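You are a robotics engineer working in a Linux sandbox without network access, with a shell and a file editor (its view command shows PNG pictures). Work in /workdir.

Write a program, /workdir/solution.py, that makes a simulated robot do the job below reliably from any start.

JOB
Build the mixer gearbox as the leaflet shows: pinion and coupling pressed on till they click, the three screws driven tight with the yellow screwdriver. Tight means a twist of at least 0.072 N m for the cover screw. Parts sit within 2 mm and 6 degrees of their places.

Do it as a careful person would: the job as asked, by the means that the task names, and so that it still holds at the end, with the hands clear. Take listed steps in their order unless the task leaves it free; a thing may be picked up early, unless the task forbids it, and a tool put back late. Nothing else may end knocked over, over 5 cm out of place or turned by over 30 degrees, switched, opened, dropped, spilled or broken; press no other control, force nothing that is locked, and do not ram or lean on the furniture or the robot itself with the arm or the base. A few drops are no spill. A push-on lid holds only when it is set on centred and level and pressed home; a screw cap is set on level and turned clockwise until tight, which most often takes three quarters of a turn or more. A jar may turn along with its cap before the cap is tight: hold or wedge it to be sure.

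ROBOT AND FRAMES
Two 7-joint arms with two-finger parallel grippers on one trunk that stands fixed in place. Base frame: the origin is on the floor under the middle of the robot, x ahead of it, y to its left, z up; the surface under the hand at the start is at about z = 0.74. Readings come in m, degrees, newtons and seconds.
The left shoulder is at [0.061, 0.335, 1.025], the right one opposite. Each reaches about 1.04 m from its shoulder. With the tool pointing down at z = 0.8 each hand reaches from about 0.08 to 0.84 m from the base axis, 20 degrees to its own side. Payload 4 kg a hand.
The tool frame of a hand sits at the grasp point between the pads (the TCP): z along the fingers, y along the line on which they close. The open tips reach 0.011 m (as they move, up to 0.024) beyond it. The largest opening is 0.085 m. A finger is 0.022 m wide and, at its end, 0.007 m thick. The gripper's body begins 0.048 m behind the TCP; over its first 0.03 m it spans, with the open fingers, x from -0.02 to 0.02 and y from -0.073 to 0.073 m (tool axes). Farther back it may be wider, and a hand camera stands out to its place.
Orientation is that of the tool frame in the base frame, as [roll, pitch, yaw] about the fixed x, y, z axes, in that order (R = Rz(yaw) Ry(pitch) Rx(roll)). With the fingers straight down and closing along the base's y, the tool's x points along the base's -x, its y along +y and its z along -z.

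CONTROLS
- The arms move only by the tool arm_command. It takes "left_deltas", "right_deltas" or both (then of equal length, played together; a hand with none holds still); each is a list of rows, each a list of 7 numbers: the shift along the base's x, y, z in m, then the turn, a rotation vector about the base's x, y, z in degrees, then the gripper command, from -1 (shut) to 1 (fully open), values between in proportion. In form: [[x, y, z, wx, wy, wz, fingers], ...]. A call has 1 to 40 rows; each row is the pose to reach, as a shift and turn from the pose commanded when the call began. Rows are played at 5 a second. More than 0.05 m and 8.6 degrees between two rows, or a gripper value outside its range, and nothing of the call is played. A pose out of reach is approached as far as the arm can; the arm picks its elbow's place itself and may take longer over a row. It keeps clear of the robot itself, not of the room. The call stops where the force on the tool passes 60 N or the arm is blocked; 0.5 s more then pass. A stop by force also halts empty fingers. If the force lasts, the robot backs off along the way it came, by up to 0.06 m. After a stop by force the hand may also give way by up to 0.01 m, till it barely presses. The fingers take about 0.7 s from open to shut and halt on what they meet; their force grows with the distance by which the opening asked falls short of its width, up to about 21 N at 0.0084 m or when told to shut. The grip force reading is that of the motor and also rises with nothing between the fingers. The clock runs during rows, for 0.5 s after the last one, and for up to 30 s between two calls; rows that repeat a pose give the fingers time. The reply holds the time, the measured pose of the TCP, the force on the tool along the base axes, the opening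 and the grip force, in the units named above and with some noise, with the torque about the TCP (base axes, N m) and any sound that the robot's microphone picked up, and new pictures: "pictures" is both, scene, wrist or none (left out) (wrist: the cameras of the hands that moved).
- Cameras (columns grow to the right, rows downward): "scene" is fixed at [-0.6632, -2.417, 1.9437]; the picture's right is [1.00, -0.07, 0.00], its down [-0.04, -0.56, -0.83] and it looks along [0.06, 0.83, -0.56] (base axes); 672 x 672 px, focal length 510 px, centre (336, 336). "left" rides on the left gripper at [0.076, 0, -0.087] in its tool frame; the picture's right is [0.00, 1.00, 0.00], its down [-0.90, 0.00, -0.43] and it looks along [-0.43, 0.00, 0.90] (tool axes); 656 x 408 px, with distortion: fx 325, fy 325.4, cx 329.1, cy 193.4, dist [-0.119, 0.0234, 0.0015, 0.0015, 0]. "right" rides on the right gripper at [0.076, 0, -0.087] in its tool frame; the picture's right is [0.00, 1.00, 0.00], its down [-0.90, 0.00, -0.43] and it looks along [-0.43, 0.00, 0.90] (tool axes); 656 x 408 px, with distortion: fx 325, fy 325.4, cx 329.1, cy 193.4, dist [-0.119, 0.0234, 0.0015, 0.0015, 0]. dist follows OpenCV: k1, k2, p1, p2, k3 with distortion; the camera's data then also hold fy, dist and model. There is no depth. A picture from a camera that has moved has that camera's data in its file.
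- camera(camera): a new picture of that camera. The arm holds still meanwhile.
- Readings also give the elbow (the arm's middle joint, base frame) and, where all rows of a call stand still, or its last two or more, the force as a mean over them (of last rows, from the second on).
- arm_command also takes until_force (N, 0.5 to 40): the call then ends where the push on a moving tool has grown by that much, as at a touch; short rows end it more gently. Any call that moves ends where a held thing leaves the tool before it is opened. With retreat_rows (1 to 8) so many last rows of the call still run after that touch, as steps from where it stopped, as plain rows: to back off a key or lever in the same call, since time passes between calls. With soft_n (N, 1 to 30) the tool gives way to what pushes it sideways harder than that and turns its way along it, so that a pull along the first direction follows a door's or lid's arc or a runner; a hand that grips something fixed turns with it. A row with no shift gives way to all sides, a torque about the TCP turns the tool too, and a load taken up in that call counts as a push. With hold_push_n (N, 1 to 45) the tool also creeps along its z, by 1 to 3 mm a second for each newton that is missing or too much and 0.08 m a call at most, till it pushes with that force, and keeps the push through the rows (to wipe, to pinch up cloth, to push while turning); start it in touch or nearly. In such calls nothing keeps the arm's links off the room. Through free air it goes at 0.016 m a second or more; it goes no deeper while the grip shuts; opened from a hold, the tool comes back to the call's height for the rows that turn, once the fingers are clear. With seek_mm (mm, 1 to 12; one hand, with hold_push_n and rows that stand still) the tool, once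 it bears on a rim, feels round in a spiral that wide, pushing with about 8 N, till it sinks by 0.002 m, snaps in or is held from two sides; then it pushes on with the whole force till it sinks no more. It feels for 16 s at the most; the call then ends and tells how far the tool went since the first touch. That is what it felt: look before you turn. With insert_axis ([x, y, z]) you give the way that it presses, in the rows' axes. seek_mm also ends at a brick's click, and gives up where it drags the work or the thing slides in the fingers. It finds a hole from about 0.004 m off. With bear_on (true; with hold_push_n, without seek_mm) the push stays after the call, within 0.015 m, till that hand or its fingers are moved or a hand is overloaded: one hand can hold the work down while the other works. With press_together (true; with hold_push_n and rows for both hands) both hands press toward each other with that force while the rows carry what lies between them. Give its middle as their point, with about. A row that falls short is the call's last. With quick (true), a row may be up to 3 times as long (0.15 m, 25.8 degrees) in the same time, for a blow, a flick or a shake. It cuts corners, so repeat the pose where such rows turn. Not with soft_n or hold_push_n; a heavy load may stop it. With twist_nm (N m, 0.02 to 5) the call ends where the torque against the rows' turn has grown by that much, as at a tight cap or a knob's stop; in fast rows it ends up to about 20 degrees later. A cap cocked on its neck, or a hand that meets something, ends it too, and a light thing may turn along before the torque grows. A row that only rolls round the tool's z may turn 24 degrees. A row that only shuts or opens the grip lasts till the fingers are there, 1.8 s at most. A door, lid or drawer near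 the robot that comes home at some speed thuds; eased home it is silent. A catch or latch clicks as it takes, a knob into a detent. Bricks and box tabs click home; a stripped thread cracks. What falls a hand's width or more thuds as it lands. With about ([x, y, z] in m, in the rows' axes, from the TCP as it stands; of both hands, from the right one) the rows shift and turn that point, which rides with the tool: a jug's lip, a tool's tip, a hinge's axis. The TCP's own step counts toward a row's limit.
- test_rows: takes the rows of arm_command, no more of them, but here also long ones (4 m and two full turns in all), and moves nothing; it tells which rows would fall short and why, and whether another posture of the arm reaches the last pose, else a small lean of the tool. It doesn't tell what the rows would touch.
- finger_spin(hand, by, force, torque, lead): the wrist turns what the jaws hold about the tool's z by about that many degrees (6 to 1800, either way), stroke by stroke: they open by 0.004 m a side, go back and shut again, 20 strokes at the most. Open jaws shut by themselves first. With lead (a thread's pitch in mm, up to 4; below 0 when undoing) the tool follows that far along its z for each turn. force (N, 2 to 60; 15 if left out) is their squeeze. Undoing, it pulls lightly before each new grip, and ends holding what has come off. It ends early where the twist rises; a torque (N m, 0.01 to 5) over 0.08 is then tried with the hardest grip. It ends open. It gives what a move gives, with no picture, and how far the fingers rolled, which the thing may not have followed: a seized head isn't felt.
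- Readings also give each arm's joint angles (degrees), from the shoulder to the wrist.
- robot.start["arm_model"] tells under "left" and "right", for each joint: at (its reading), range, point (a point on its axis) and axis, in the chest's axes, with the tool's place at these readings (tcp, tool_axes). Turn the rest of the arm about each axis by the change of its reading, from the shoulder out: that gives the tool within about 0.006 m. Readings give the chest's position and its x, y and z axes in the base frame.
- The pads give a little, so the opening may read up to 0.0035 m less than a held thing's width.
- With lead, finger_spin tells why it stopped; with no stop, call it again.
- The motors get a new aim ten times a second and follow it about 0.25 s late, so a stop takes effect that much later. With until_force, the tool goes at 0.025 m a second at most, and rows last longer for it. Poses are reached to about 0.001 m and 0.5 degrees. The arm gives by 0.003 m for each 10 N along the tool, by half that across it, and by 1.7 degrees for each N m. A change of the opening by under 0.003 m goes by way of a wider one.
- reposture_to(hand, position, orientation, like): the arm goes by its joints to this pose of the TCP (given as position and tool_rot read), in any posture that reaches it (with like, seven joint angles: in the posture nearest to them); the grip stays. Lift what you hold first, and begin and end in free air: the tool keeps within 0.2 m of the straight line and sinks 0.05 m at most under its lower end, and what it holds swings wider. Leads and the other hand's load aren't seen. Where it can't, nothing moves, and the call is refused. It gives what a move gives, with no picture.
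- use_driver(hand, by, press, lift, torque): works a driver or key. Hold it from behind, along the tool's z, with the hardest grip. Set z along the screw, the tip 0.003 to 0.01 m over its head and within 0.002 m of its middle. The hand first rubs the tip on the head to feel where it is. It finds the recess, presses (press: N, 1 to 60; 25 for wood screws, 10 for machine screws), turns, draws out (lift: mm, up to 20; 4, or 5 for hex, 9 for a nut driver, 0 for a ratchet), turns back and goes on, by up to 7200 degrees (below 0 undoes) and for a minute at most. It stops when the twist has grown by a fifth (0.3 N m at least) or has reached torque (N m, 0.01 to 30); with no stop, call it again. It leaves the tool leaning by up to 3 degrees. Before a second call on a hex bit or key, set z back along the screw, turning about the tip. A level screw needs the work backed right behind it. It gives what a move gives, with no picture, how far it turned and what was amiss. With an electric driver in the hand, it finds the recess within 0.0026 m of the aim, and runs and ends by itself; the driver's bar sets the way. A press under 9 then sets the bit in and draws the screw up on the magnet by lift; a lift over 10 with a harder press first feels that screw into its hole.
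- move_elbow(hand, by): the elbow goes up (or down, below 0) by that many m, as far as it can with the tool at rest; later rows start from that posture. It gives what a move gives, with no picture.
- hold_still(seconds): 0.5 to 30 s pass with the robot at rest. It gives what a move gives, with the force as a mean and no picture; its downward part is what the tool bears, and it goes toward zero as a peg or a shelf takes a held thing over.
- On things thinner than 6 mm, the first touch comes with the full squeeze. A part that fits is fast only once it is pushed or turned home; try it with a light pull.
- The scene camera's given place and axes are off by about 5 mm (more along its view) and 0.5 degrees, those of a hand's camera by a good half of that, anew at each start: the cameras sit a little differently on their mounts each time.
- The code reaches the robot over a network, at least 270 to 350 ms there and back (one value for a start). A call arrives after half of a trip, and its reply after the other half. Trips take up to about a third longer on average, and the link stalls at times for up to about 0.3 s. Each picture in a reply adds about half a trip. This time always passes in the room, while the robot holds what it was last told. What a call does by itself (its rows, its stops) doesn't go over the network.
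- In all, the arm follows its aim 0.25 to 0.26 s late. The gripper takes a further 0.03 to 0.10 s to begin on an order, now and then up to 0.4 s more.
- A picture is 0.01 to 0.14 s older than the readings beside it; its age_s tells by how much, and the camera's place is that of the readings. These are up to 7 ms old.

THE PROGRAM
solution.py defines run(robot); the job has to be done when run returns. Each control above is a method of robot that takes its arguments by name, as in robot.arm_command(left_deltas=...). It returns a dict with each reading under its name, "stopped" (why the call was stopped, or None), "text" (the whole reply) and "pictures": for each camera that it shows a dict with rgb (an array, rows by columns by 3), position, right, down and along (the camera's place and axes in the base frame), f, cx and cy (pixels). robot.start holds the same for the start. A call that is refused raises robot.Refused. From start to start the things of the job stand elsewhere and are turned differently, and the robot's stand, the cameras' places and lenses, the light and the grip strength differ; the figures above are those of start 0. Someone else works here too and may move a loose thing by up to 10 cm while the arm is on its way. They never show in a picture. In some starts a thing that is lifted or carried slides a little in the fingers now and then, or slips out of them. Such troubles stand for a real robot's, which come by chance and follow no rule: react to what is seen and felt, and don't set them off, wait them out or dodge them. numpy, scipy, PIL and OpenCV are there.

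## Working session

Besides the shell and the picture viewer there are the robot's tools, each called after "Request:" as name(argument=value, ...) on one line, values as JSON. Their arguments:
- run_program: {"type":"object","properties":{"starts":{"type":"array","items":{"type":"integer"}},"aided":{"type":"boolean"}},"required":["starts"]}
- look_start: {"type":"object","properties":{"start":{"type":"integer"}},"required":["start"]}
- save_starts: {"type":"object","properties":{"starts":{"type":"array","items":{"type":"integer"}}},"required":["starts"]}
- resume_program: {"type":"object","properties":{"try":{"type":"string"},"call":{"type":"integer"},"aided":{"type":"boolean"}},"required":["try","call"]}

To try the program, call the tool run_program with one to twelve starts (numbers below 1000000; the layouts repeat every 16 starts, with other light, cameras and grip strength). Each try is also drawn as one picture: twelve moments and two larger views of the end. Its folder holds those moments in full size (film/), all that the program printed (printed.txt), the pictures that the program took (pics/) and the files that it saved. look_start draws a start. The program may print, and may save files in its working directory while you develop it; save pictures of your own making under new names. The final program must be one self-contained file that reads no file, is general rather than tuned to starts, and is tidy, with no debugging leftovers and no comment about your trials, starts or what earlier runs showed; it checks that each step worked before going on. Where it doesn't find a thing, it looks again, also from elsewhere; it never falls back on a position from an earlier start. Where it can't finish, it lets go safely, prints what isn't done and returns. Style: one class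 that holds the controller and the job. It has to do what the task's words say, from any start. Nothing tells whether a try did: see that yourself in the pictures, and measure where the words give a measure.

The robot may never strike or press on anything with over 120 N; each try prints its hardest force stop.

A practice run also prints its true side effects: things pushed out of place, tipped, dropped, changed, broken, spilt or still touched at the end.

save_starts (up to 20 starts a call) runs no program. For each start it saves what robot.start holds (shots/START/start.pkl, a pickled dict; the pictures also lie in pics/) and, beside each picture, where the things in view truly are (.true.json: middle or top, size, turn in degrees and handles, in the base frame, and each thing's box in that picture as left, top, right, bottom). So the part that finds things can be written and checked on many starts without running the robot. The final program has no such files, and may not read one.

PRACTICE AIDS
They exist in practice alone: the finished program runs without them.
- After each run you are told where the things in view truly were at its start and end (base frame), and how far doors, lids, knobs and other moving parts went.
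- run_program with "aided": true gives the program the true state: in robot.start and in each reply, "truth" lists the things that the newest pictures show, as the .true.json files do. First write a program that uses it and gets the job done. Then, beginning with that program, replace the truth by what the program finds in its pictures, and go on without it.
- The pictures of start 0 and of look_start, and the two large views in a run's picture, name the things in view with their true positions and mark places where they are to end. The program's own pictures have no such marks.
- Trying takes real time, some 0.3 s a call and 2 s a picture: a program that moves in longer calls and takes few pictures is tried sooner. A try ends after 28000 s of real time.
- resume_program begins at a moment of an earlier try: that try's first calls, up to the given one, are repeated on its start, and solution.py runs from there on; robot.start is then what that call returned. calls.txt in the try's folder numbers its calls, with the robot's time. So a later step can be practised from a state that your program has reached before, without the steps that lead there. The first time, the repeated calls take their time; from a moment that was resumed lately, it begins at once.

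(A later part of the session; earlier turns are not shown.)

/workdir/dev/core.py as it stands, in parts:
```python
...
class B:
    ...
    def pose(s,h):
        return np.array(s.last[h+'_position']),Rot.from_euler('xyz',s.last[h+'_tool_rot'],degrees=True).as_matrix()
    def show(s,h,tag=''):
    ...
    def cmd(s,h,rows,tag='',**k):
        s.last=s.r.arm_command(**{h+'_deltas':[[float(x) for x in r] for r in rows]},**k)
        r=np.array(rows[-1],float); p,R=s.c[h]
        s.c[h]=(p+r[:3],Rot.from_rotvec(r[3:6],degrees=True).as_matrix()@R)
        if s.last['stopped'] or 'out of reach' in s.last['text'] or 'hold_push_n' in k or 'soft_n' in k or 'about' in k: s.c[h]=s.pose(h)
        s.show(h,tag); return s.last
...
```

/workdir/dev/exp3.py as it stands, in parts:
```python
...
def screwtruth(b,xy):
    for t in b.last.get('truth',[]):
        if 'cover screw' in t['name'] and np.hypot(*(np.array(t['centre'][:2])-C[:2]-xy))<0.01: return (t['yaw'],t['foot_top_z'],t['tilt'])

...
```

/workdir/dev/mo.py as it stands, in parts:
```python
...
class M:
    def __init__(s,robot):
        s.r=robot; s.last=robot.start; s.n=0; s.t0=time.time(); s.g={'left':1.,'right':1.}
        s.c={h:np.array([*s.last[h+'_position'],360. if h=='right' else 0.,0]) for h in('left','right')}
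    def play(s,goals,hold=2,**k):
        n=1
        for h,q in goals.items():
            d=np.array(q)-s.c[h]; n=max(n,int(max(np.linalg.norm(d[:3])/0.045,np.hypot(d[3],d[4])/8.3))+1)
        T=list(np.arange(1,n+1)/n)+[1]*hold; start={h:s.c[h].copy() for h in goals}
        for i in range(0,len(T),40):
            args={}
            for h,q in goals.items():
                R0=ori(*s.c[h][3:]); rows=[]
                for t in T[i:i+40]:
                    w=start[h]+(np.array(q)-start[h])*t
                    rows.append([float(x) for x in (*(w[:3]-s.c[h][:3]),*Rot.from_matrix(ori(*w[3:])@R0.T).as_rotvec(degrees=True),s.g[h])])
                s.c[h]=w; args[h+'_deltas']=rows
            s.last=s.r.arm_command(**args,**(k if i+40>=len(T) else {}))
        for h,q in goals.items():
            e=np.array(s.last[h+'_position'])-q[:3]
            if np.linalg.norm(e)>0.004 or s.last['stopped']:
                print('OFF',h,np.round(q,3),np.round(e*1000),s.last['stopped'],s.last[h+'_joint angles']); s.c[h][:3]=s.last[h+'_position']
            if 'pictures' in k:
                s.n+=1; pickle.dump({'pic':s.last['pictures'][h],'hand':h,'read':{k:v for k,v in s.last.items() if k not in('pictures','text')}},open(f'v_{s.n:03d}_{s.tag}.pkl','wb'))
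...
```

View /tmp/a.png

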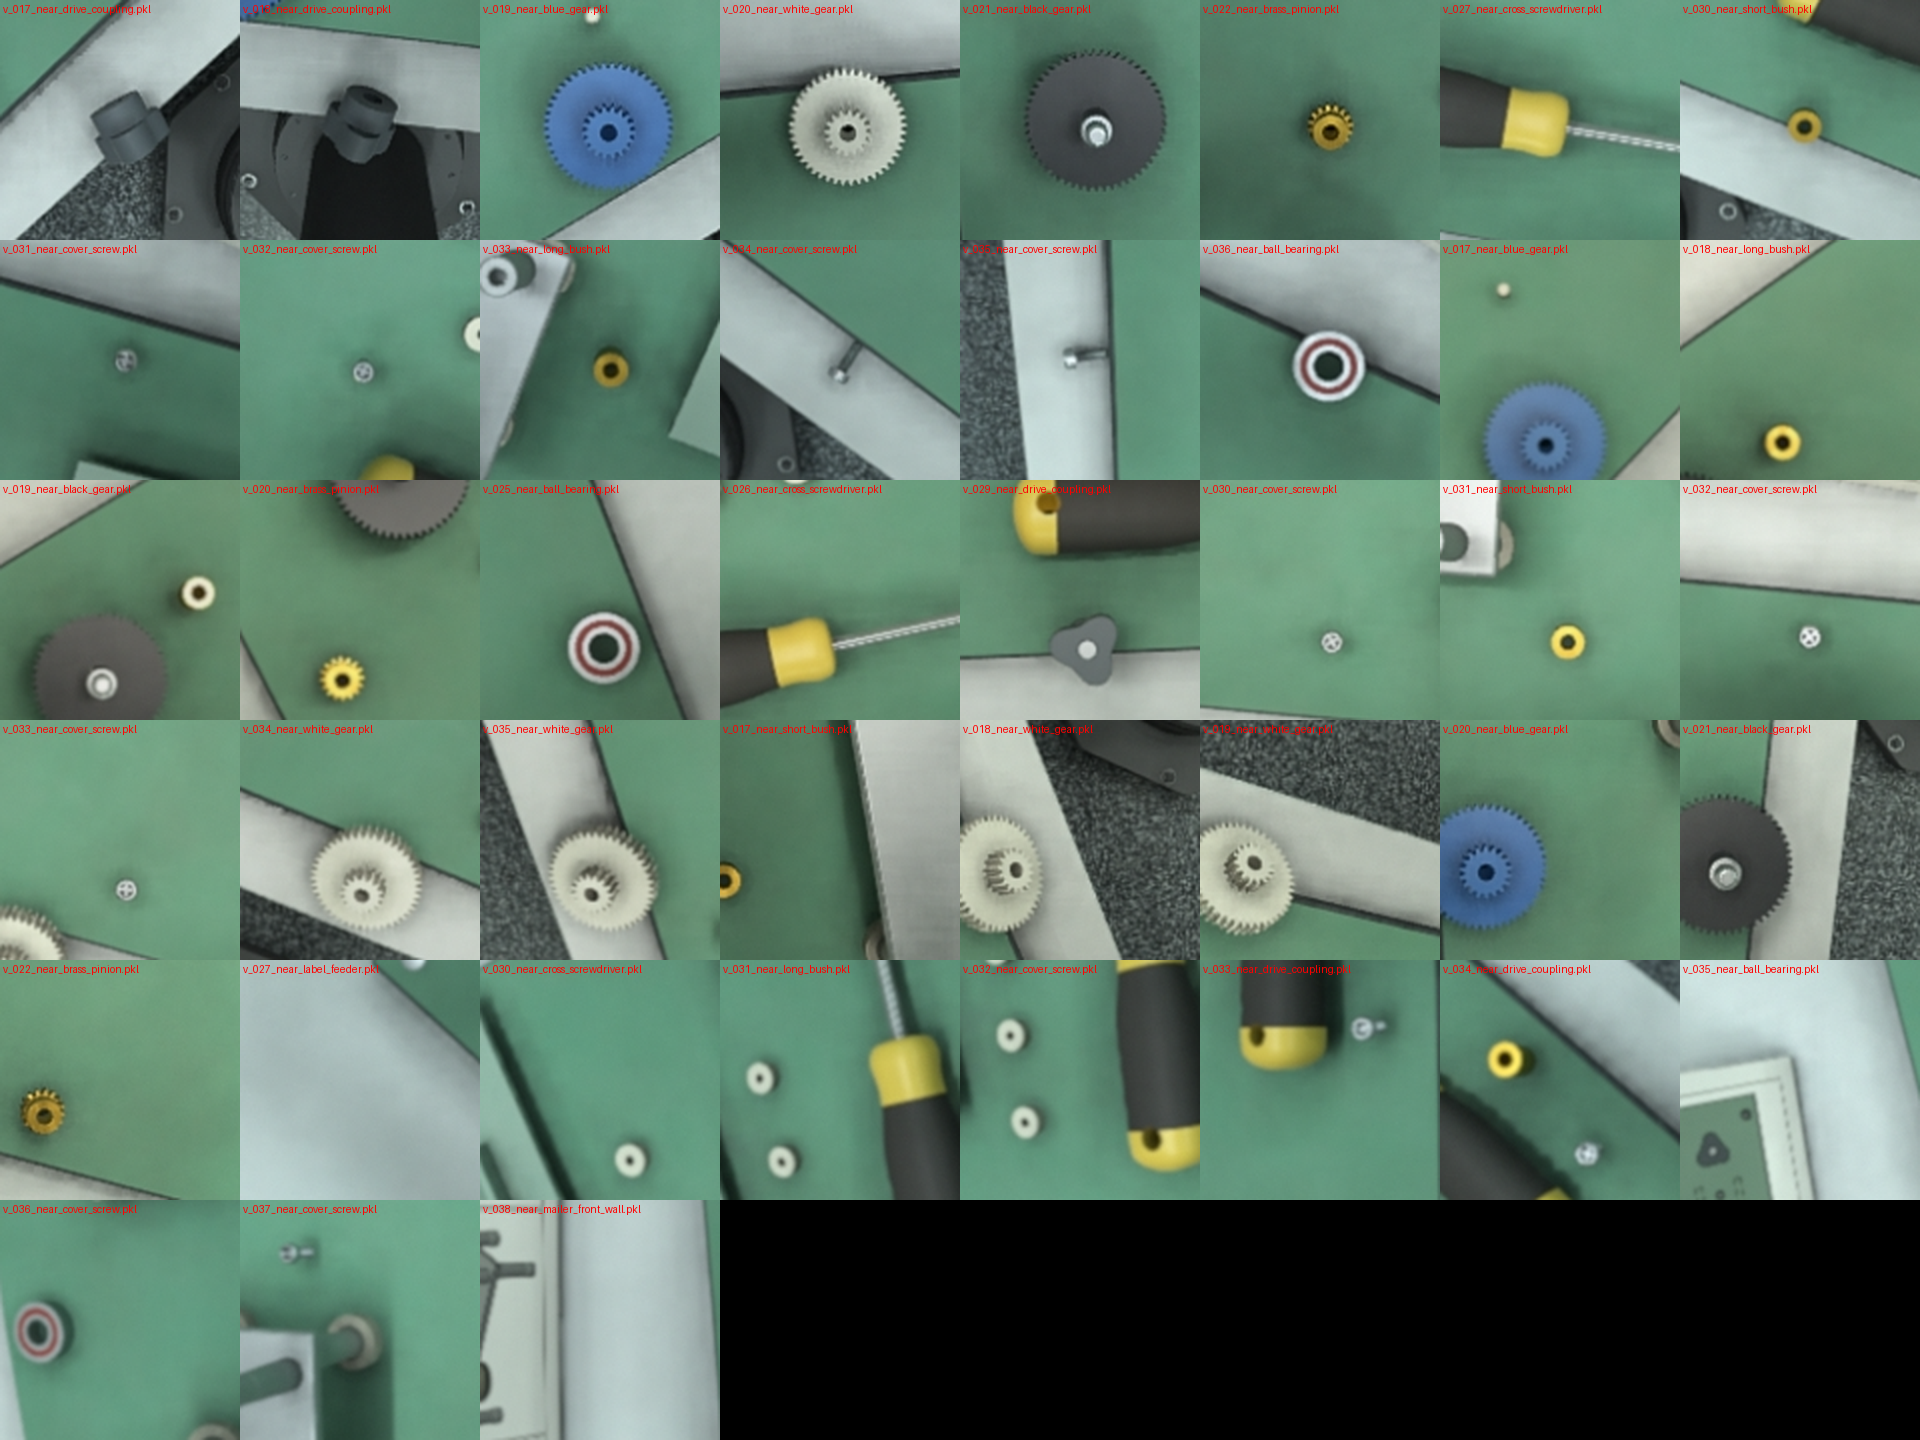

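```bash
cd /workdir; mkdir -p src; cat > src/a_head.py <<'E'
"""Builds the mixer gearbox: finds the parts with the hand cameras, mounts them in the leaflet's order and
drives the cover screws with the yellow screwdriver.

Lengths are in m unless a name or comment says mm; angles are in degrees.
A hand pose is [x, y, z, heading, lean]: the jaws close along a level line, the heading turns the hand about
the vertical (0: camera on the robot's side) and the lean swings the fingers towards the camera's side.
"""
from dataclasses import dataclass, field, replace

import cv2
import numpy as np
from scipy.ndimage import maximum_filter, median_filter
from scipy.optimize import least_squares, linear_sum_assignment
from scipy.spatial.transform import Rotation

MM = 0.001
UP = np.array([0.0, 0.0, 1.0])
HANDS = ('left', 'right')
SIDE = {'left': 1, 'right': -1}

# The robot.
UPPER_ARM, FOREARM, WRIST_TO_TCP = 0.4208, 0.3143, 0.3095
CAMERA_PLACE = np.array([0.076, 0.0, -0.087])
CAMERA_ALONG = np.array([-0.43, 0.0, 0.903])
FULLY_OPEN = 0.085


class Trouble(Exception):
    """A step did not work."""


# ---------------------------------------------------------------- geometry and kinematics

def unit(v):
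    return v / np.linalg.norm(v, axis=-1, keepdims=True)


def turn(axis, angle):
    return Rotation.from_rotvec(unit(np.asarray(axis, float)) * angle, degrees=True).as_matrix()


def level(angle):
    """The level unit vector of this bearing."""
    return np.array([np.cos(np.radians(angle)), np.sin(np.radians(angle)), 0.0])


def bearing(v):
    return np.degrees(np.arctan2(v[1], v[0]))


def wrap(angle):
    return (angle + 180) % 360 - 180


def tool_axes(heading, lean):
    out, s, c = level(heading), np.sin(np.radians(lean)), np.cos(np.radians(lean))
    return np.column_stack([s * UP - c * out, level(heading + 90), -c * UP - s * out])


def shoulder(hand):
    return np.array([0.06, 0.335 * SIDE[hand], 1.025])


def hand_pose(hand, position, heading, lean):
    """A pose whose heading is counted so that the wrist never has to pass the end of its range."""
    outward = bearing(position - shoulder(hand))
    return np.array([*position, outward + (heading - outward) % 360, lean])


def raised(pose, by):
    return pose + [0, 0, by, 0, 0]


def elbow_frame(hand, wrist):
    line = unit(wrist - shoulder(hand))
    up = unit(UP - line * line[2])
    return line, up, SIDE[hand] * np.cross(up, line)


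def joint_angles(hand, pose, swivel):
    """Joint angles and elbow for a pose, the elbow swung outward by swivel; None where it is out of reach."""
    def angle(a, b, about):
        return np.degrees(np.arctan2(np.cross(a, b) @ about, a @ b))

    axes, side = tool_axes(*pose[3:]), SIDE[hand]
    wrist = pose[:3] - WRIST_TO_TCP * axes[:, 2]
    span = np.linalg.norm(wrist - shoulder(hand))
    along = (UPPER_ARM ** 2 - FOREARM ** 2 + span ** 2) / (2 * span)
    if along >= UPPER_ARM:
        return None
    line, up, out = elbow_frame(hand, wrist)
    c, s, _ = level(swivel)
    elbow = shoulder(hand) + along * line + np.sqrt(UPPER_ARM ** 2 - along ** 2) * (c * up + s * out)
    upper, fore = unit(elbow - shoulder(hand)), unit(wrist - elbow)
    axis4, axis6 = unit(np.cross(upper, fore)), unit(np.cross(fore, axes[:, 2]))
    if axis4 @ axis6 < 0:
        axis6 = -axis6
    return np.array([-side * bearing(upper), np.degrees(np.arccos(upper[2])),
                     side * angle(np.cross(UP, upper), axis4, upper), angle(upper, fore, axis4),
                     side * angle(axis4, axis6, fore), angle(fore, axes[:, 2], axis6),
                     side * angle(axis6, -axes[:, 1], axes[:, 2])]), elbow


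def reachable(hand, pose, swivel=0):
    solution = joint_angles(hand, pose, swivel)
    if solution is None:
        return False
    q, elbow = solution
    return 20 < q[3] < 138 and abs(q[5]) < 108 and abs(q[6]) < 155 and elbow[2] > 0.93


def viewpoint(hand, target, distance, facing, lean):
    """A reachable pose whose camera has the target in view; facing is the heading counted from the shoulder."""
    outward = bearing(target - shoulder(hand))
    axes = tool_axes(outward + facing, lean)
    position = target - axes @ (distance * CAMERA_ALONG + CAMERA_PLACE)
    for shift in sorted(np.arange(-0.3, 0.2, 0.01), key=abs):
        pose = hand_pose(hand, position + shift * level(outward), outward + facing, lean)
        if reachable(hand, pose):
            return pose
    return None


def finger_tip(opening):
    """How far the fingertips reach beyond the TCP."""
    link = 0.05715
    sine = np.sin(np.radians(-5.9)) + opening / (2 * link)
    return 0.011 + link * (np.sqrt(1 - sine ** 2) - np.cos(np.radians(39.9)))


E
cat > dev/collect.py <<'E'
import sys; sys.path.insert(0,'/workdir/src')
from a_head import *
import pickle, json, time
class Mv:
    def __init__(self, robot):
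        self.robot=robot; self.reading=robot.start; self.aim={}; self.heading={}; self.opening={h:FULLY_OPEN for h in HANDS}; self.n=0; self.tag=''
        for hand in HANDS:
            self.aim[hand]=self.measured(hand)
            self.heading[hand]=bearing(self.aim[hand][0]-shoulder(hand))+180-SIDE[hand]*self.reading[hand+'_joint angles'][6]
    def measured(self,hand):
        return np.array(self.reading[hand+'_position']),Rotation.from_euler('xyz',self.reading[hand+'_tool_rot'],degrees=True).as_matrix()
    def pose(self,hand):
        position,axes=self.aim[hand]
        heading=self.heading[hand]+wrap(bearing(axes[:,1])-90-self.heading[hand])
        return np.array([*position,heading,np.degrees(np.arctan2(-axes[:,2]@level(heading),-axes[2,2]))])
    def path(self,hand,*stops):
        here=self.pose(hand); out=[]
        for stop in stops:
            d=stop-here; n=int(max(np.linalg.norm(d[:3])/0.045,np.hypot(*d[3:])/8))+1
            out+=[here+d*(i+1)/n for i in range(n)]+[stop]; here=stop
        return out+[here]
    def play(self,paths,**options):
        count=max(map(len,paths.values()))
        for first in range(0,count,40):
            args={}
            for hand,path in paths.items():
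                position,axes=self.aim[hand]; chunk=(path+path[-1:]*count)[first:min(first+40,count)]
                args[hand+'_deltas']=[[*map(float,p[:3]-position),*map(float,Rotation.from_matrix(tool_axes(*p[3:])@axes.T).as_rotvec(degrees=True)),self.opening[hand]/FULLY_OPEN*2-1] for p in chunk]
                self.aim[hand]=chunk[-1][:3],tool_axes(*chunk[-1][3:]); self.heading[hand]=chunk[-1][3]
            self.reading=self.robot.arm_command(**args,**(options if first+40>=count else {}))
            for h in paths:
                e=self.measured(h)[0]-self.aim[h][0]
                if self.reading['stopped'] or 'out of reach' in self.reading['text'] or np.linalg.norm(e)>.004:
                    print('OFF',self.tag,h,np.round(paths[h][-1],3),np.round(e*1000),self.reading['stopped'],self.reading[h+'_joint angles'],'oor' if 'out of reach' in self.reading['text'] else '')
                    if self.reading['stopped'] or 'out of reach' in self.reading['text']: self.aim[h]=self.measured(h)
        if 'pictures' in options:
            for h in paths:
                self.n+=1; pickle.dump({'pic':self.reading['pictures'][h],'hand':h,'read':{k:v for k,v in self.reading.items() if k not in('pictures','text')}},open(f'v_{self.n:03d}_{self.tag}.pkl','wb'))
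    def swivel(self,h):
        p,R=self.measured(h); line,up,out=elbow_frame(h,p-WRIST_TO_TCP*R[:,2]); e=np.array(self.reading[h+'_elbow'])-shoulder(h)
        return np.degrees(np.arctan2(e@out,e@up))
NAMES=('white gear','blue gear','black gear','long bush','short bush','ball bearing','gearbox cover','brass pinion','cover screw','drive coupling','cross screwdriver')
def run(robot):
    m=Mv(robot); things={}
    def note():
        for t in m.reading['truth']:
            if t['name'] in NAMES+('gear case','leaflet'): things[(t['name'],round(t['centre'][0],2) if 'cover screw'==t['name'] else 0,round(t['centre'][1],2) if 'cover screw'==t['name'] else 0)]=t
    note(); C=np.array(things[('gear case',0,0)]['centre'])*[1,1,0]
    m.tag='survey'
    def station(h,x,y):
        T=C+[x,y,0.754]
        for lean in (25,15,5,35,-5):
            o=bearing(T-shoulder(h)); ax=tool_axes(180,lean); p=T-ax@(0.30*CAMERA_ALONG+CAMERA_PLACE); q=hand_pose(h,p,180,lean)
            if reachable(h,q): return q
        print('no station',h,x,y); return viewpoint(h,T,0.3,180,15)
    for x,y in((-0.18,0.3),(-0.18,0.1),(-0.01,0.1),(-0.01,0.3)):
        m.play({'left':m.path('left',station('left',x,y)),'right':m.path('right',station('right',x,y-0.4))},pictures='wrist'); note()
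    json.dump(list(things.values()),open('things.json','w'))
    park={h:hand_pose(h,np.array([0.42,0.48*SIDE[h],1.0]),180,10) for h in HANDS}
    m.play({h:m.path(h,park[h]) for h in HANDS})
    for h in HANDS:
        m.tag='calib'
        for facing,lean in((70,5),(180,25),(180,55),(290,5)):
            m.play({h:m.path(h,viewpoint(h,C+[0,0,0.8465],0.21,facing,lean))},pictures='wrist')
        sw=[round(m.swivel(h))]
        mine=[t for t in things.values() if t['name'] in NAMES and (t['centre'][1]>0)==(h=='left')]
        for i,t in enumerate(sorted(mine,key=lambda t:t['centre'][1])):
            m.tag='near_'+t['name'].replace(' ','_'); T=np.array(t['centre']); o=bearing(T-shoulder(h))
            for lean in (0,10,20,30,40):
                q=hand_pose(h,T*[1,1,0]+[0,0,0.92],o+(180 if lean else (130,180,230)[i%3]),lean)
                if reachable(h,q): break
            m.play({h:m.path(h,q)},pictures='wrist'); sw.append(round(m.swivel(h)))
            d=np.abs(T-C)
            if d[0]>0.14 and T[0]<C[0] or d[1]>0.19:
                q2=q.copy(); q2[2]=0.835+0.02*(t['name']=='black gear')
                if t['tilt']>2 and lean==0: q2[3]=o+(230 if i%3==0 else 130)
                m.play({h:m.path(h,q2)},pictures='wrist'); m.play({h:m.path(h,q)[:-1]})
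        print(h,'swivels',sw)
        m.play({h:m.path(h,park[h])})
E
cat > solution.py <<'E'
import sys; sys.path.insert(0,'/workdir/dev')
from collect import run
E
```

```text
(no output)
```

Request:
run_program(starts=[0,1,2,3,4,5,6,7,8,9,10,12], aided=true)

```text
start 0: the program ran to its end; ended at 127 s after 44 calls; force stops 0; side effects: none; picture: runs/020_start0/film.png
truly, at the start (base frame, m): white gear middle [0.492, 0.011, 0.763], turned 68.0 degrees; blue gear middle [0.468, 0.285, 0.767], turned 115.0 degrees; black gear middle [0.583, 0.326, 0.78], turned -118.0 degrees; long bush middle [0.734, -0.055, 0.763], turned -89.0 degrees; ball bearing middle [0.43, 0.074, 0.745], turned -72.0 degrees; gearbox cover middle [0.641, -0.235, 0.772], turned 13.0 degrees; brass pinion middle [0.568, -0.083, 0.763], turned -55.0 degrees; cover screw middle [0.765, -0.139, 0.763], turned 7.0 degrees; cover screw middle [0.515, 0.065, 0.763], turned 179.0 degrees; cover screw middle [0.76, -0.204, 0.763], turned 28.0 degrees; drive coupling middle [0.462, 0.153, 0.764], turned 168.0 degrees; gear case middle [0.64, 0.0, 0.802], turned -90.0 degrees; cross screwdriver middle [0.51, -0.265, 0.769], turned -90.0 degrees; green work board middle [0.615, 0.0, 0.752], turned -90.0 degrees
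truly, at the end (base frame, m): white gear middle [0.492, 0.011, 0.763], turned 68.0 degrees; blue gear middle [0.468, 0.285, 0.767], turned 115.0 degrees; black gear middle [0.583, 0.326, 0.78], turned -118.0 degrees; gearbox cover middle [0.641, -0.235, 0.772], turned 13.0 degrees; drive coupling middle [0.462, 0.153, 0.764], turned 168.0 degrees; cross screwdriver middle [0.51, -0.265, 0.769], turned -90.0 degrees
left swivels [-48, -13, -27, -31, -10, -18, -28, -17]
right swivels [49, 9, 21, 22, 25, 23, 26]

start 1: the program ran to its end; ended at 140 s after 44 calls; force stops 0; side effects: none; picture: runs/020_start1/film.png
truly, at the start (base frame, m): white gear middle [0.676, 0.207, 0.763], turned -105.0 degrees; blue gear middle [0.401, 0.262, 0.767], turned -85.0 degrees; black gear middle [0.651, 0.306, 0.78], turned -29.0 degrees; long bush middle [0.589, 0.399, 0.763], turned -45.0 degrees; short bush middle [0.394, -0.112, 0.746], turned -90.0 degrees; ball bearing middle [0.5, 0.251, 0.759], turned 25.0 degrees; gearbox cover middle [0.653, -0.185, 0.772], turned 12.0 degrees; brass pinion middle [0.547, 0.387, 0.763], turned 38.0 degrees; cover screw middle [0.541, 0.171, 0.763], turned 23.0 degrees; cover screw middle [0.696, -0.033, 0.763], turned -176.0 degrees; cover screw middle [0.469, -0.091, 0.763], turned -51.0 degrees; drive coupling middle [0.505, 0.126, 0.764], turned 53.0 degrees; cross screwdriver middle [0.46, -0.215, 0.769], turned -90.0 degrees; gear case middle [0.59, 0.05, 0.802], turned -90.0 degrees; green work board middle [0.565, 0.05, 0.752], turned -90.0 degrees
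truly, at the end (base frame, m): white gear middle [0.676, 0.207, 0.763], turned -105.0 degrees; blue gear middle [0.401, 0.262, 0.767], turned -85.0 degrees; black gear middle [0.651, 0.306, 0.78], turned -29.0 degrees; long bush middle [0.589, 0.399, 0.763], turned -45.0 degrees; short bush middle [0.394, -0.112, 0.746], turned -90.0 degrees; ball bearing middle [0.5, 0.251, 0.759], turned 25.0 degrees; gearbox cover middle [0.653, -0.185, 0.772], turned 12.0 degrees; brass pinion middle [0.547, 0.387, 0.763], turned 38.0 degrees; cover screw middle [0.541, 0.171, 0.763], turned 23.0 degrees; cover screw middle [0.469, -0.091, 0.763], turned -51.0 degrees; drive coupling middle [0.505, 0.126, 0.764], turned 53.0 degrees; cross screwdriver middle [0.46, -0.215, 0.769], turned -90.0 degrees
left swivels [-32, -1, -9, -23, -3, -4, -23, -4, -14]
right swivels [37, 0, 8, 13, 3, 13]

start 2: the program ran to its end; ended at 140 s after 50 calls; force stops 0; side effects: none; picture: runs/020_start2/film.png
truly, at the start (base frame, m): white gear middle [0.485, -0.02, 0.757], turned -83.0 degrees; blue gear middle [0.534, 0.143, 0.767], turned 10.0 degrees; black gear middle [0.764, 0.241, 0.78], turned 99.0 degrees; long bush middle [0.773, 0.187, 0.763], turned 152.0 degrees; short bush middle [0.619, -0.16, 0.759], turned 176.0 degrees; ball bearing middle [0.646, -0.409, 0.759], turned 47.0 degrees; gearbox cover middle [0.75, -0.277, 0.772], turned -64.0 degrees; brass pinion middle [0.701, 0.299, 0.763], turned 36.0 degrees; cover screw middle [0.53, -0.058, 0.763], turned -170.0 degrees; cover screw middle [0.537, -0.166, 0.763], turned 124.0 degrees; drive coupling middle [0.508, -0.241, 0.764], turned -41.0 degrees; cross screwdriver middle [0.56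, -0.315, 0.769], turned -90.0 degrees; gear case middle [0.69, -0.05, 0.802], turned -90.0 degrees; green work board middle [0.665, -0.05, 0.752], turned -90.0 degrees
truly, at the end (base frame, m): white gear middle [0.485, -0.02, 0.757], turned -83.0 degrees; blue gear middle [0.534, 0.143, 0.767], turned 10.0 degrees; black gear middle [0.764, 0.241, 0.78], turned 99.0 degrees; short bush middle [0.619, -0.16, 0.759], turned 176.0 degrees; gearbox cover middle [0.75, -0.277, 0.772], turned -64.0 degrees; brass pinion middle [0.701, 0.299, 0.763], turned 36.0 degrees; cover screw middle [0.537, -0.166, 0.763], turned 124.0 degrees; drive coupling middle [0.508, -0.241, 0.764], turned -41.0 degrees; cross screwdriver middle [0.56, -0.315, 0.769], turned -90.0 degrees
left swivels [-46, -11, -27, -26, -20]
OFF near_drive_coupling right [  0.508  -0.241   0.92  141.85    0.   ] [1. 3. 3.] None [-0.8, 28.6, -18.5, 94.5, 10.5, 58.6, -59.1] 
right swivels [46, 12, 20, 36, 9, 20, 33, 28, 25, 34]

start 3: the program ran to its end; ended at 126 s after 42 calls; force stops 0; side effects: none; picture: runs/020_start3/film.png
truly, at the start (base frame, m): white gear middle [0.504, 0.177, 0.763], turned 28.0 degrees; blue gear middle [0.673, 0.049, 0.767], turned -100.0 degrees; black gear middle [0.712, 0.135, 0.78], turned 146.0 degrees; long bush middle [0.571, 0.011, 0.763], turned -99.0 degrees; short bush middle [0.533, 0.226, 0.759], turned -168.0 degrees; ball bearing middle [0.504, 0.008, 0.759], turned -103.0 degrees; gearbox cover middle [0.702, -0.343, 0.772], turned -117.0 degrees; brass pinion middle [0.582, 0.06, 0.763], turned 18.0 degrees; cover screw middle [0.747, -0.081, 0.763], turned 31.0 degrees; cover screw middle [0.46, -0.063, 0.763],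 turned -30.0 degrees; cover screw middle [0.459, -0.092, 0.763], turned -96.0 degrees; drive coupling middle [0.743, -0.124, 0.764], turned -164.0 degrees; cross screwdriver middle [0.51, -0.365, 0.769], turned -90.0 degrees; gear case middle [0.64, -0.1, 0.802], turned -90.0 degrees; green work board middle [0.615, -0.1, 0.752], turned -90.0 degrees
truly, at the end (base frame, m): white gear middle [0.504, 0.177, 0.763], turned 28.0 degrees; short bush middle [0.533, 0.226, 0.759], turned -168.0 degrees; gearbox cover middle [0.702, -0.343, 0.772], turned -117.0 degrees; cover screw middle [0.46, -0.063, 0.763], turned -30.0 degrees; cover screw middle [0.459, -0.092, 0.763], turned -96.0 degrees; cross screwdriver middle [0.51, -0.365, 0.769], turned -90.0 degrees
left swivels [-45, -12, -22, -32, -17, -25, -27, -13]
right swivels [62, 19, 37, 39, 24, 41, 43]

start 4: the program ran to its end; ended at 146 s after 46 calls; force stops 0; side effects: none; picture: runs/020_start4/film.png
truly, at the start (base frame, m): white gear middle [0.713, 0.274, 0.763], turned -152.0 degrees; blue gear middle [0.431, 0.102, 0.767], turned -128.0 degrees; black gear middle [0.522, 0.316, 0.78], turned 36.0 degrees; long bush middle [0.598, -0.113, 0.763], turned 37.0 degrees; short bush middle [0.405, -0.194, 0.759], turned 102.0 degrees; ball bearing middle [0.725, -0.026, 0.759], turned -150.0 degrees; gearbox cover middle [0.625, -0.23, 0.772], turned -90.0 degrees; brass pinion middle [0.605, 0.319, 0.763], turned 179.0 degrees; cover screw middle [0.504, -0.146, 0.763], turned 178.0 degrees; cover screw middle [0.39, -0.082, 0.743], turned -84.0 degrees; cover screw middle [0.714, -0.152, 0.763], turned 91.0 degrees; drive coupling middle [0.365, 0.048, 0.75],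 turned -104.0 degrees; cross screwdriver middle [0.46, -0.265, 0.769], turned -90.0 degrees; gear case middle [0.59, 0.0, 0.802], turned -90.0 degrees; green work board middle [0.565, 0.0, 0.752], turned -90.0 degrees
truly, at the end (base frame, m): white gear middle [0.713, 0.274, 0.763], turned -152.0 degrees; blue gear middle [0.431, 0.102, 0.767], turned -128.0 degrees; black gear middle [0.522, 0.316, 0.78], turned 36.0 degrees; long bush middle [0.598, -0.113, 0.763], turned 37.0 degrees; short bush middle [0.405, -0.194, 0.759], turned 102.0 degrees; gearbox cover middle [0.625, -0.23, 0.772], turned -90.0 degrees; brass pinion middle [0.605, 0.319, 0.763], turned 179.0 degrees; cover screw middle [0.504, -0.146, 0.763], turned 178.0 degrees; cover screw middle [0.39, -0.082, 0.743], turned -84.0 degrees; drive coupling middle [0.365, 0.048, 0.75], turned -104.0 degrees; cross screwdriver middle [0.46, -0.265, 0.769], turned -90.0 degrees
left swivels [-59, -16, -27, -53, -24, -40]
right swivels [61, 16, 32, 35, 27, 30, 44, 20, 39]

start 5: the program ran to its end; ended at 135 s after 44 calls; force stops 0; side effects: none; picture: runs/020_start5/film.png
truly, at the start (base frame, m): white gear middle [0.394, 0.08, 0.76], turned 159.0 degrees; blue gear middle [0.71, 0.13, 0.767], turned 62.0 degrees; black gear middle [0.418, 0.275, 0.78], turned -145.0 degrees; long bush middle [0.419, -0.225, 0.763], turned -41.0 degrees; short bush middle [0.688, 0.03, 0.759], turned -77.0 degrees; ball bearing middle [0.701, -0.133, 0.759], turned 149.0 degrees; gearbox cover middle [0.619, -0.275, 0.772], turned -86.0 degrees; brass pinion middle [0.639, 0.356, 0.763], turned 47.0 degrees; cover screw middle [0.581, -0.113, 0.763], turned -138.0 degrees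; cover screw middle [0.471, -0.075, 0.763], turned -6.0 degrees; cover screw middle [0.425, -0.178, 0.763], turned 116.0 degrees; drive coupling middle [0.376, -0.144, 0.75], turned 86.0 degrees; gear case middle [0.59, 0.0, 0.802], turned -90.0 degrees; cross screwdriver middle [0.46, -0.265, 0.769], turned -90.0 degrees; green work board middle [0.565, 0.0, 0.752], turned -90.0 degrees
truly, at the end (base frame, m): white gear middle [0.394, 0.08, 0.76], turned 159.0 degrees; black gear middle [0.418, 0.275, 0.78], turned -145.0 degrees; long bush middle [0.419, -0.225, 0.763], turned -41.0 degrees; ball bearing middle [0.701, -0.133, 0.759], turned 149.0 degrees; gearbox cover middle [0.619, -0.275, 0.772], turned -86.0 degrees; brass pinion middle [0.639, 0.356, 0.763], turned 47.0 degrees; cover screw middle [0.581, -0.113, 0.763], turned -138.0 degrees; cover screw middle [0.425, -0.178, 0.763], turned 116.0 degrees; drive coupling middle [0.376, -0.144, 0.75], turned 86.0 degrees; cross screwdriver middle [0.46, -0.265, 0.769], turned -90.0 degrees
truly, parts that move: mailer front wall turns from 90 (shut) to 0 (open) degrees: 0 at the start, 0 to 0 on the way, 0 at the end
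left swivels [-69, -52, -39, -64, -19, -43]
right swivels [50, 14, 17, 25, 12, 19, 40, 20, 28]

start 6: the program ran to its end; ended at 136 s after 44 calls; force stops 0; side effects: none; picture: runs/020_start6/film.png
truly, at the start (base frame, m): white gear middle [0.561, 0.143, 0.763], turned -111.0 degrees; blue gear middle [0.736, 0.042, 0.767], turned 178.0 degrees; black gear middle [0.79, -0.119, 0.78], turned -168.0 degrees; long bush middle [0.489, 0.094, 0.746], turned 90.0 degrees; short bush middle [0.815, 0.023, 0.759], turned 70.0 degrees; ball bearing middle [0.519, 0.002, 0.759], turned 5.0 degrees; gearbox cover middle [0.753, -0.379, 0.771], turned 13.0 degrees; brass pinion middle [0.586, -0.053, 0.763], turned 71.0 degrees; cover screw middle [0.496, -0.145, 0.749], turned 26.0 degrees; cover screw middle [0.539, -0.102, 0.763], turned 33.0 degrees; cover screw middle [0.701, -0.216, 0.763], turned -162.0 degrees; drive coupling middle [0.504, -0.304, 0.764], turned 158.0 degrees; cross screwdriver middle [0.56, -0.365, 0.769], turned -90.0 degrees; gear case middle [0.69, -0.1, 0.802], turned -90.0 degrees; green work board middle [0.665, -0.1, 0.752], turned -90.0 degrees
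truly, at the end (base frame, m): white gear middle [0.561, 0.143, 0.763], turned -111.0 degrees; black gear middle [0.79, -0.119, 0.78], turned -168.0 degrees; long bush middle [0.489, 0.094, 0.746], turned 90.0 degrees; ball bearing middle [0.519, 0.002, 0.759], turned 5.0 degrees; gearbox cover middle [0.753, -0.379, 0.771], turned 13.0 degrees; brass pinion middle [0.586, -0.053, 0.763], turned 71.0 degrees; cover screw middle [0.496, -0.145, 0.749], turned 26.0 degrees; cover screw middle [0.539, -0.102, 0.763], turned 33.0 degrees; drive coupling middle [0.504, -0.304, 0.764], turned 158.0 degrees; cross screwdriver middle [0.56, -0.365, 0.769], turned -90.0 degrees
left swivels [-56, -26, -41, -41, -21, -35]
right swivels [50, 28, 28, 35, 25, 30, 37, 25, 37]

start 7: the program ran to its end; ended at 134 s after 42 calls; force stops 0; side effects: none; picture: runs/020_start7/film.png
truly, at the start (base frame, m): white gear middle [0.463, 0.122, 0.763], turned -162.0 degrees; blue gear middle [0.383, 0.261, 0.754], turned 110.0 degrees; black gear middle [0.703, 0.271, 0.78], turned 65.0 degrees; long bush middle [0.691, -0.077, 0.763], turned 162.0 degrees; short bush middle [0.575, 0.299, 0.759], turned 154.0 degrees; ball bearing middle [0.408, -0.004, 0.759], turned -112.0 degrees; gearbox cover middle [0.625, -0.13, 0.772], turned -90.0 degrees; brass pinion middle [0.506, 0.213, 0.763], turned 38.0 degrees; cover screw middle [0.54, -0.013, 0.763], turned -168.0 degrees; cover screw middle [0.376, 0.034, 0.749], turned 110.0 degrees; cover screw middle [0.498, -0.16, 0.763], turned -105.0 degrees; drive coupling middle [0.7, -0.028, 0.764], turned 0.0 degrees; gear case middle [0.59, 0.1, 0.802], turned -90.0 degrees; cross screwdriver middle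 [0.46, -0.165, 0.769], turned -90.0 degrees; green work board middle [0.565, 0.1, 0.752], turned -90.0 degrees
truly, at the end (base frame, m): white gear middle [0.463, 0.122, 0.763], turned -162.0 degrees; blue gear middle [0.383, 0.261, 0.754], turned 110.0 degrees; black gear middle [0.703, 0.271, 0.78], turned 65.0 degrees; short bush middle [0.575, 0.299, 0.759], turned 154.0 degrees; gearbox cover middle [0.625, -0.13, 0.772], turned -90.0 degrees; brass pinion middle [0.506, 0.213, 0.763], turned 38.0 degrees; cover screw middle [0.498, -0.16, 0.763], turned -105.0 degrees; drive coupling middle [0.7, -0.028, 0.764], turned 0.0 degrees; cross screwdriver middle [0.46, -0.165, 0.769], turned -90.0 degrees
OFF survey right [  0.55   -0.2     0.943 180.     25.   ] [ 2. -5.  2.] None [38.6, 19.9, 25.9, 110.5, -4.3, 27.3, -12.5] 
left swivels [-87, -51, -64, -75, -47, -69, -73]
OFF calib right [5.84000e-01 8.90000e-02 9.50000e-01 1.09378e+02 5.00000e+00] [ 3. -0. -3.] None [47.3, 62.5, 38.5, 24.0, -29.0, 99.2, -102.4] 
right swivels [50, 9, 16, 30, 16, 23, 31, 11]

start 8: the program ran to its end; ended at 135 s after 40 calls; force stops 0; side effects: none; picture: runs/020_start8/film.png
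truly, at the start (base frame, m): white gear middle [0.282, 0.004, 0.756], turned -164.0 degrees; blue gear middle [0.59, 0.177, 0.767], turned -63.0 degrees; black gear middle [0.275, 0.14, 0.765], turned 19.0 degrees; long bush middle [0.618, -0.084, 0.763], turned -145.0 degrees; short bush middle [0.399, -0.047, 0.759], turned -179.0 degrees; ball bearing middle [0.45, -0.21, 0.759], turned 92.0 degrees; gearbox cover middle [0.512, -0.238, 0.772], turned 32.0 degrees; brass pinion middle [0.552, 0.114, 0.763], turned 70.0 degrees; cover screw middle [0.32, -0.137, 0.763], turned -167.0 degrees; cover screw middle [0.584, -0.12, 0.763], turned -169.0 degrees; cover screw middle [0.302, -0.061, 0.763], turned -112.0 degrees; drive coupling middle [0.454, 0.068, 0.764], turned -79.0 degrees; gear case middle [0.49, -0.05, 0.802], turned -90.0 degrees; green work board middle [0.465, -0.05, 0.752], turned -90.0 degrees; cross screwdriver middle [0.36, -0.315, 0.769], turned -90.0 degrees; leaflet middle [0.795, -0.095, 0.873], turned -101.0 degrees
truly, at the end (base frame, m): white gear middle [0.282, 0.004, 0.756], turned -164.0 degrees; blue gear middle [0.59, 0.177, 0.767], turned -63.0 degrees; black gear middle [0.275, 0.14, 0.765], turned 19.0 degrees; short bush middle [0.399, -0.047, 0.759], turned -179.0 degrees; ball bearing middle [0.45, -0.21, 0.759], turned 92.0 degrees; gearbox cover middle [0.512, -0.238, 0.772], turned 32.0 degrees; brass pinion middle [0.552, 0.114, 0.763], turned 70.0 degrees; cover screw middle [0.32, -0.137, 0.763], turned -167.0 degrees; cover screw middle [0.584, -0.12, 0.763], turned -169.0 degrees; cover screw middle [0.302, -0.061, 0.763], turned -112.0 degrees; drive coupling middle [0.454, 0.068, 0.764], turned -79.0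 degrees; cross screwdriver middle [0.36, -0.315, 0.769], turned -90.0 degrees
left swivels [-50, -9, -24, -38, -4, -32]
right swivels [-37, -69, -59, -45, -68, -63, -58, -80, -68]

start 9: the program ran to its end; ended at 145 s after 48 calls; force stops 0; side effects: none; picture: runs/020_start9/film.png
truly, at the start (base frame, m): white gear middle [0.333, 0.01, 0.756], turned 16.0 degrees; blue gear middle [0.371, 0.277, 0.767], turned -10.0 degrees; black gear middle [0.605, 0.129, 0.78], turned 168.0 degrees; long bush middle [0.503, 0.323, 0.763], turned 59.0 degrees; short bush middle [0.463, 0.09, 0.759], turned 171.0 degrees; ball bearing middle [0.65, 0.209, 0.759], turned 30.0 degrees; gearbox cover middle [0.601, -0.215, 0.769], turned 175.0 degrees; brass pinion middle [0.365, 0.108, 0.763], turned 171.0 degrees; cover screw middle [0.411, -0.054, 0.763], turned -65.0 degrees; cover screw middle [0.387, -0.081, 0.763], turned -45.0 degrees; cover screw middle [0.347, -0.179, 0.749], turned -145.0 degrees; drive coupling middle [0.453, -0.236, 0.764], turned -179.0 degrees; gear case middle [0.54, 0.0, 0.802], turned -90.0 degrees; cross screwdriver middle [0.41, -0.265, 0.769], turned -90.0 degrees; green work board middle [0.515, 0.0, 0.752], turned -90.0 degrees
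truly, at the end (base frame, m): blue gear middle [0.371, 0.277, 0.767], turned -10.0 degrees; long bush middle [0.503, 0.323, 0.763], turned 59.0 degrees; gearbox cover middle [0.601, -0.215, 0.769], turned 175.0 degrees; cover screw middle [0.387, -0.081, 0.763], turned -45.0 degrees; cover screw middle [0.347, -0.179, 0.749], turned -145.0 degrees; drive coupling middle [0.453, -0.236, 0.764], turned -179.0 degrees; cross screwdriver middle [0.41, -0.265, 0.769], turned -90.0 degrees
OFF survey right [  0.364  -0.3     0.945 180.     15.   ] [-4. -1.  0.] None [11.2, -3.1, 3.8, 132.8, 3.7, 35.3, -10.0] 
OFF survey left [5.00e-01 1.00e-01 9.43e-01 1.80e+02 2.50e+01] [ 3.  0. -5.] None [23.5, 21.4, -16.8, 109.0, 38.2, 35.9, -66.8] 
OFF near_ball_bearing left [  0.65    0.209   0.835 167.945   0.   ] [0. 3. 3.] None [30.8, 55.0, 42.5, 68.7, -36.3, 69.1, 23.7] 
OFF near_blue_gear left [  0.371   0.277   0.835 219.436   0.   ] [ 1.  3. -2.] None [51.0, 31.5, 58.4, 129.0, -42.1, 41.7, -2.1] 
OFF near_long_bush left [  0.503   0.323   0.92  128.448   0.   ] [-1.  3.  5.] None [27.5, 28.4, 39.8, 99.0, -20.5, 60.0, 70.9] 
left swivels [-52, -12, -24, -27, -23, -34, -26, -19]
OFF near_cover_screw right [  0.347  -0.179   0.92  158.526   0.   ] [6. 1. 2.] None [0.7, 15.3, -32.2, 117.2, 10.6, 50.3, -60.3] 
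right swivels [54, 10, 18, 34, 10, 23, 36]

start 10: the program ran to its end; ended at 111 s after 40 calls; force stops 0; side effects: none; picture: runs/020_start10/film.png
truly, at the start (base frame, m): white gear middle [0.355, 0.2, 0.763], turned -180.0 degrees; blue gear middle [0.357, 0.295, 0.767], turned -103.0 degrees; black gear middle [0.454, 0.33, 0.78], turned 77.0 degrees; long bush middle [0.559, 0.143, 0.763], turned -131.0 degrees; short bush middle [0.552, -0.076, 0.759], turned 63.0 degrees; ball bearing middle [0.464, 0.173, 0.759], turned -168.0 degrees; gearbox cover middle [0.565, -0.262, 0.768], turned -96.0 degrees; brass pinion middle [0.575, 0.043, 0.763], turned -21.0 degrees; cover screw middle [0.357, 0.048, 0.763], turned 77.0 degrees; cover screw middle [0.338, -0.085, 0.763], turned -85.0 degrees; cover screw middle [0.389, 0.061, 0.763], turned -51.0 degrees; drive coupling middle [0.406, -0.201, 0.764], turned -94.0 degrees; gear case middle [0.49, 0.05, 0.802], turned -90.0 degrees; cross screwdriver middle [0.36, -0.215, 0.769], turned -90.0 degrees; green work board middle [0.465, 0.05, 0.752], turned -90.0 degrees; leaflet middle [0.767, 0.082, 0.873], turned -96.0 degrees
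truly, at the end (base frame, m): white gear middle [0.355, 0.2, 0.763], turned -180.0 degrees; blue gear middle [0.357, 0.295, 0.767], turned -103.0 degrees; black gear middle [0.454, 0.33, 0.78], turned 77.0 degrees; ball bearing middle [0.464, 0.173, 0.759], turned -168.0 degrees; gearbox cover middle [0.565, -0.262, 0.768], turned -96.0 degrees; cover screw middle [0.357, 0.048, 0.763], turned 77.0 degrees; cover screw middle [0.338, -0.085, 0.763], turned -85.0 degrees; cover screw middle [0.389, 0.061, 0.763], turned -51.0 degrees; drive coupling middle [0.406, -0.201, 0.764], turned -94.0 degrees; gear case middle [0.49, 0.05, 0.802], turned -90.0 degrees; green work board middle [0.465, 0.05, 0.752], turned -90.0 degrees; cross screwdriver middle [0.36, -0.215, 0.769], turned -90.0 degrees; leaflet middle [0.767, 0.082, 0.873], turned -96.0 degrees
OFF near_brass_pinion left [5.75000e-01 4.30000e-02 9.20000e-01 1.00447e+02 0.00000e+00] [-74.  11.  26.] None [-144.4, -33.3, -176.5, 79.8, -174.4, -66.8, 88.3] oor
OFF near_cover_screw left [3.57000e-01 4.80000e-02 9.20000e-01 1.35981e+02 0.00000e+00] [93.  4. 17.] None [-141.0, -27.0, -176.5, 92.6, -174.6, -57.8, 119.3] oor
OFF near_cover_screw left [3.89000e-01 6.10000e-02 9.20000e-01 1.90212e+02 0.00000e+00] [40. -6. 11.] None [-139.9, -25.5, -176.4, 96.4, -174.8, -55.8, 122.0] oor
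OFF near_long_bush left [  0.559   0.143   0.92  108.955   0.   ] [-108.  -72.    9.] None [-143.0, -25.6, -176.5, 96.9, -174.5, -53.5, 139.9] oor
OFF near_ball_bearing left [  0.464   0.173   0.92  158.15    0.   ] [-12. -85.   7.] None [-145.0, -24.4, -176.5, 99.3, -174.9, -51.6, 145.8] oor
OFF near_white_gear left [3.5500e-01 2.0000e-01 9.2000e-01 2.0541e+02 0.0000e+00] [ 55. -66.   5.] None [-146.7, -18.6, -175.3, 108.9, -175.5, -49.2, 138.2] oor
OFF near_blue_gear left [  0.357   0.295   0.92  122.33    0.   ] [  44. -134.    4.] None [-150.3, -15.5, -176.1, 113.7, -175.1, -46.4, 151.4] oor
OFF near_blue_gear left [  0.357   0.295   0.835 122.33    0.   ] [  40. -126.   84.] None [-151.5, -15.0, -176.4, 115.8, -175.0, -44.2, 155.9] oor
OFF near_blue_gear left [  0.357   0.295   0.92  122.33    0.   ] [  37. -117.   -2.] None [-152.5, -14.1, -176.5, 117.1, -174.7, -43.6, 160.4] oor
OFF near_black_gear left [  0.454   0.33    0.92  179.273   0.   ] [ -54. -133.   -2.] None [-154.7, -13.9, -175.1, 117.5, -175.5, -43.2, 163.3] oor
OFF near_black_gear left [  0.454   0.33    0.855 179.273   0.   ] [ -45. -109.   51.] None [-157.3, -15.5, -173.3, 118.0, -176.2, -41.5, 166.4] oor
OFF near_black_gear left [  0.454   0.33    0.92  179.273   0.   ] [-38. -91. -12.] None [-161.9, -15.5, -175.1, 117.5, -175.8, -42.3, 168.2] oor
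left swivels [-5, -4, -4, -4, -4, -4, -4, -4, -4]
OFF near_black_gear left [  0.42   0.48   1.   180.    10.  ] [  -5. -222.  -84.] None [-163.8, -13.6, -173.9, 118.6, -176.2, -42.0, 171.1] oor
right swivels [51, 12, 11, 21, 11, 25]

start 12: the program ran to its end; ended at 140 s after 46 calls; force stops 0; side effects: none; picture: runs/020_start12/film.png
truly, at the start (base frame, m): white gear middle [0.665, 0.289, 0.763], turned 54.0 degrees; blue gear middle [0.537, 0.273, 0.767], turned -59.0 degrees; black gear middle [0.656, 0.097, 0.78], turned 146.0 degrees; long bush middle [0.567, 0.193, 0.763], turned -39.0 degrees; short bush middle [0.623, -0.196, 0.759], turned -26.0 degrees; ball bearing middle [0.552, 0.149, 0.759], turned 35.0 degrees; gearbox cover middle [0.709, -0.351, 0.77], turned -102.0 degrees; brass pinion middle [0.438, 0.024, 0.747], turned -95.0 degrees; cover screw middle [0.719, -0.097, 0.763], turned -68.0 degrees; cover screw middle [0.754, -0.004, 0.763], turned 123.0 degrees; cover screw middle [0.436, -0.056, 0.749], turned -57.0 degrees; drive coupling middle [0.479, -0.039, 0.764], turned -110.0 degrees; cross screwdriver middle [0.51, -0.315, 0.769], turned -90.0 degrees; gear case middle [0.64, -0.05, 0.802], turned -90.0 degrees; green work board middle [0.615, -0.05, 0.752], turned -90.0 degrees
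truly, at the end (base frame, m): white gear middle [0.665, 0.289, 0.763], turned 54.0 degrees; blue gear middle [0.537, 0.273, 0.767], turned -59.0 degrees; black gear middle [0.656, 0.097, 0.78], turned 146.0 degrees; long bush middle [0.567, 0.193, 0.763], turned -39.0 degrees; short bush middle [0.623, -0.196, 0.759], turned -26.0 degrees; ball bearing middle [0.552, 0.149, 0.759], turned 35.0 degrees; gearbox cover middle [0.709, -0.351, 0.77], turned -102.0 degrees; cover screw middle [0.754, -0.004, 0.763], turned 123.0 degrees; cover screw middle [0.436, -0.056, 0.749], turned -57.0 degrees; cross screwdriver middle [0.51, -0.315, 0.769], turned -90.0 degrees
left swivels [-46, -10, -28, -31, -15, -22, -38]
right swivels [49, 18, 20, 38, 31, 27, 39, 35]
```

```bash
cd /workdir; du -sh runs; df -h . | tail -1
```

```text
1006M	runs
/dev/vda        252G  2.5G   79G   3% /
```

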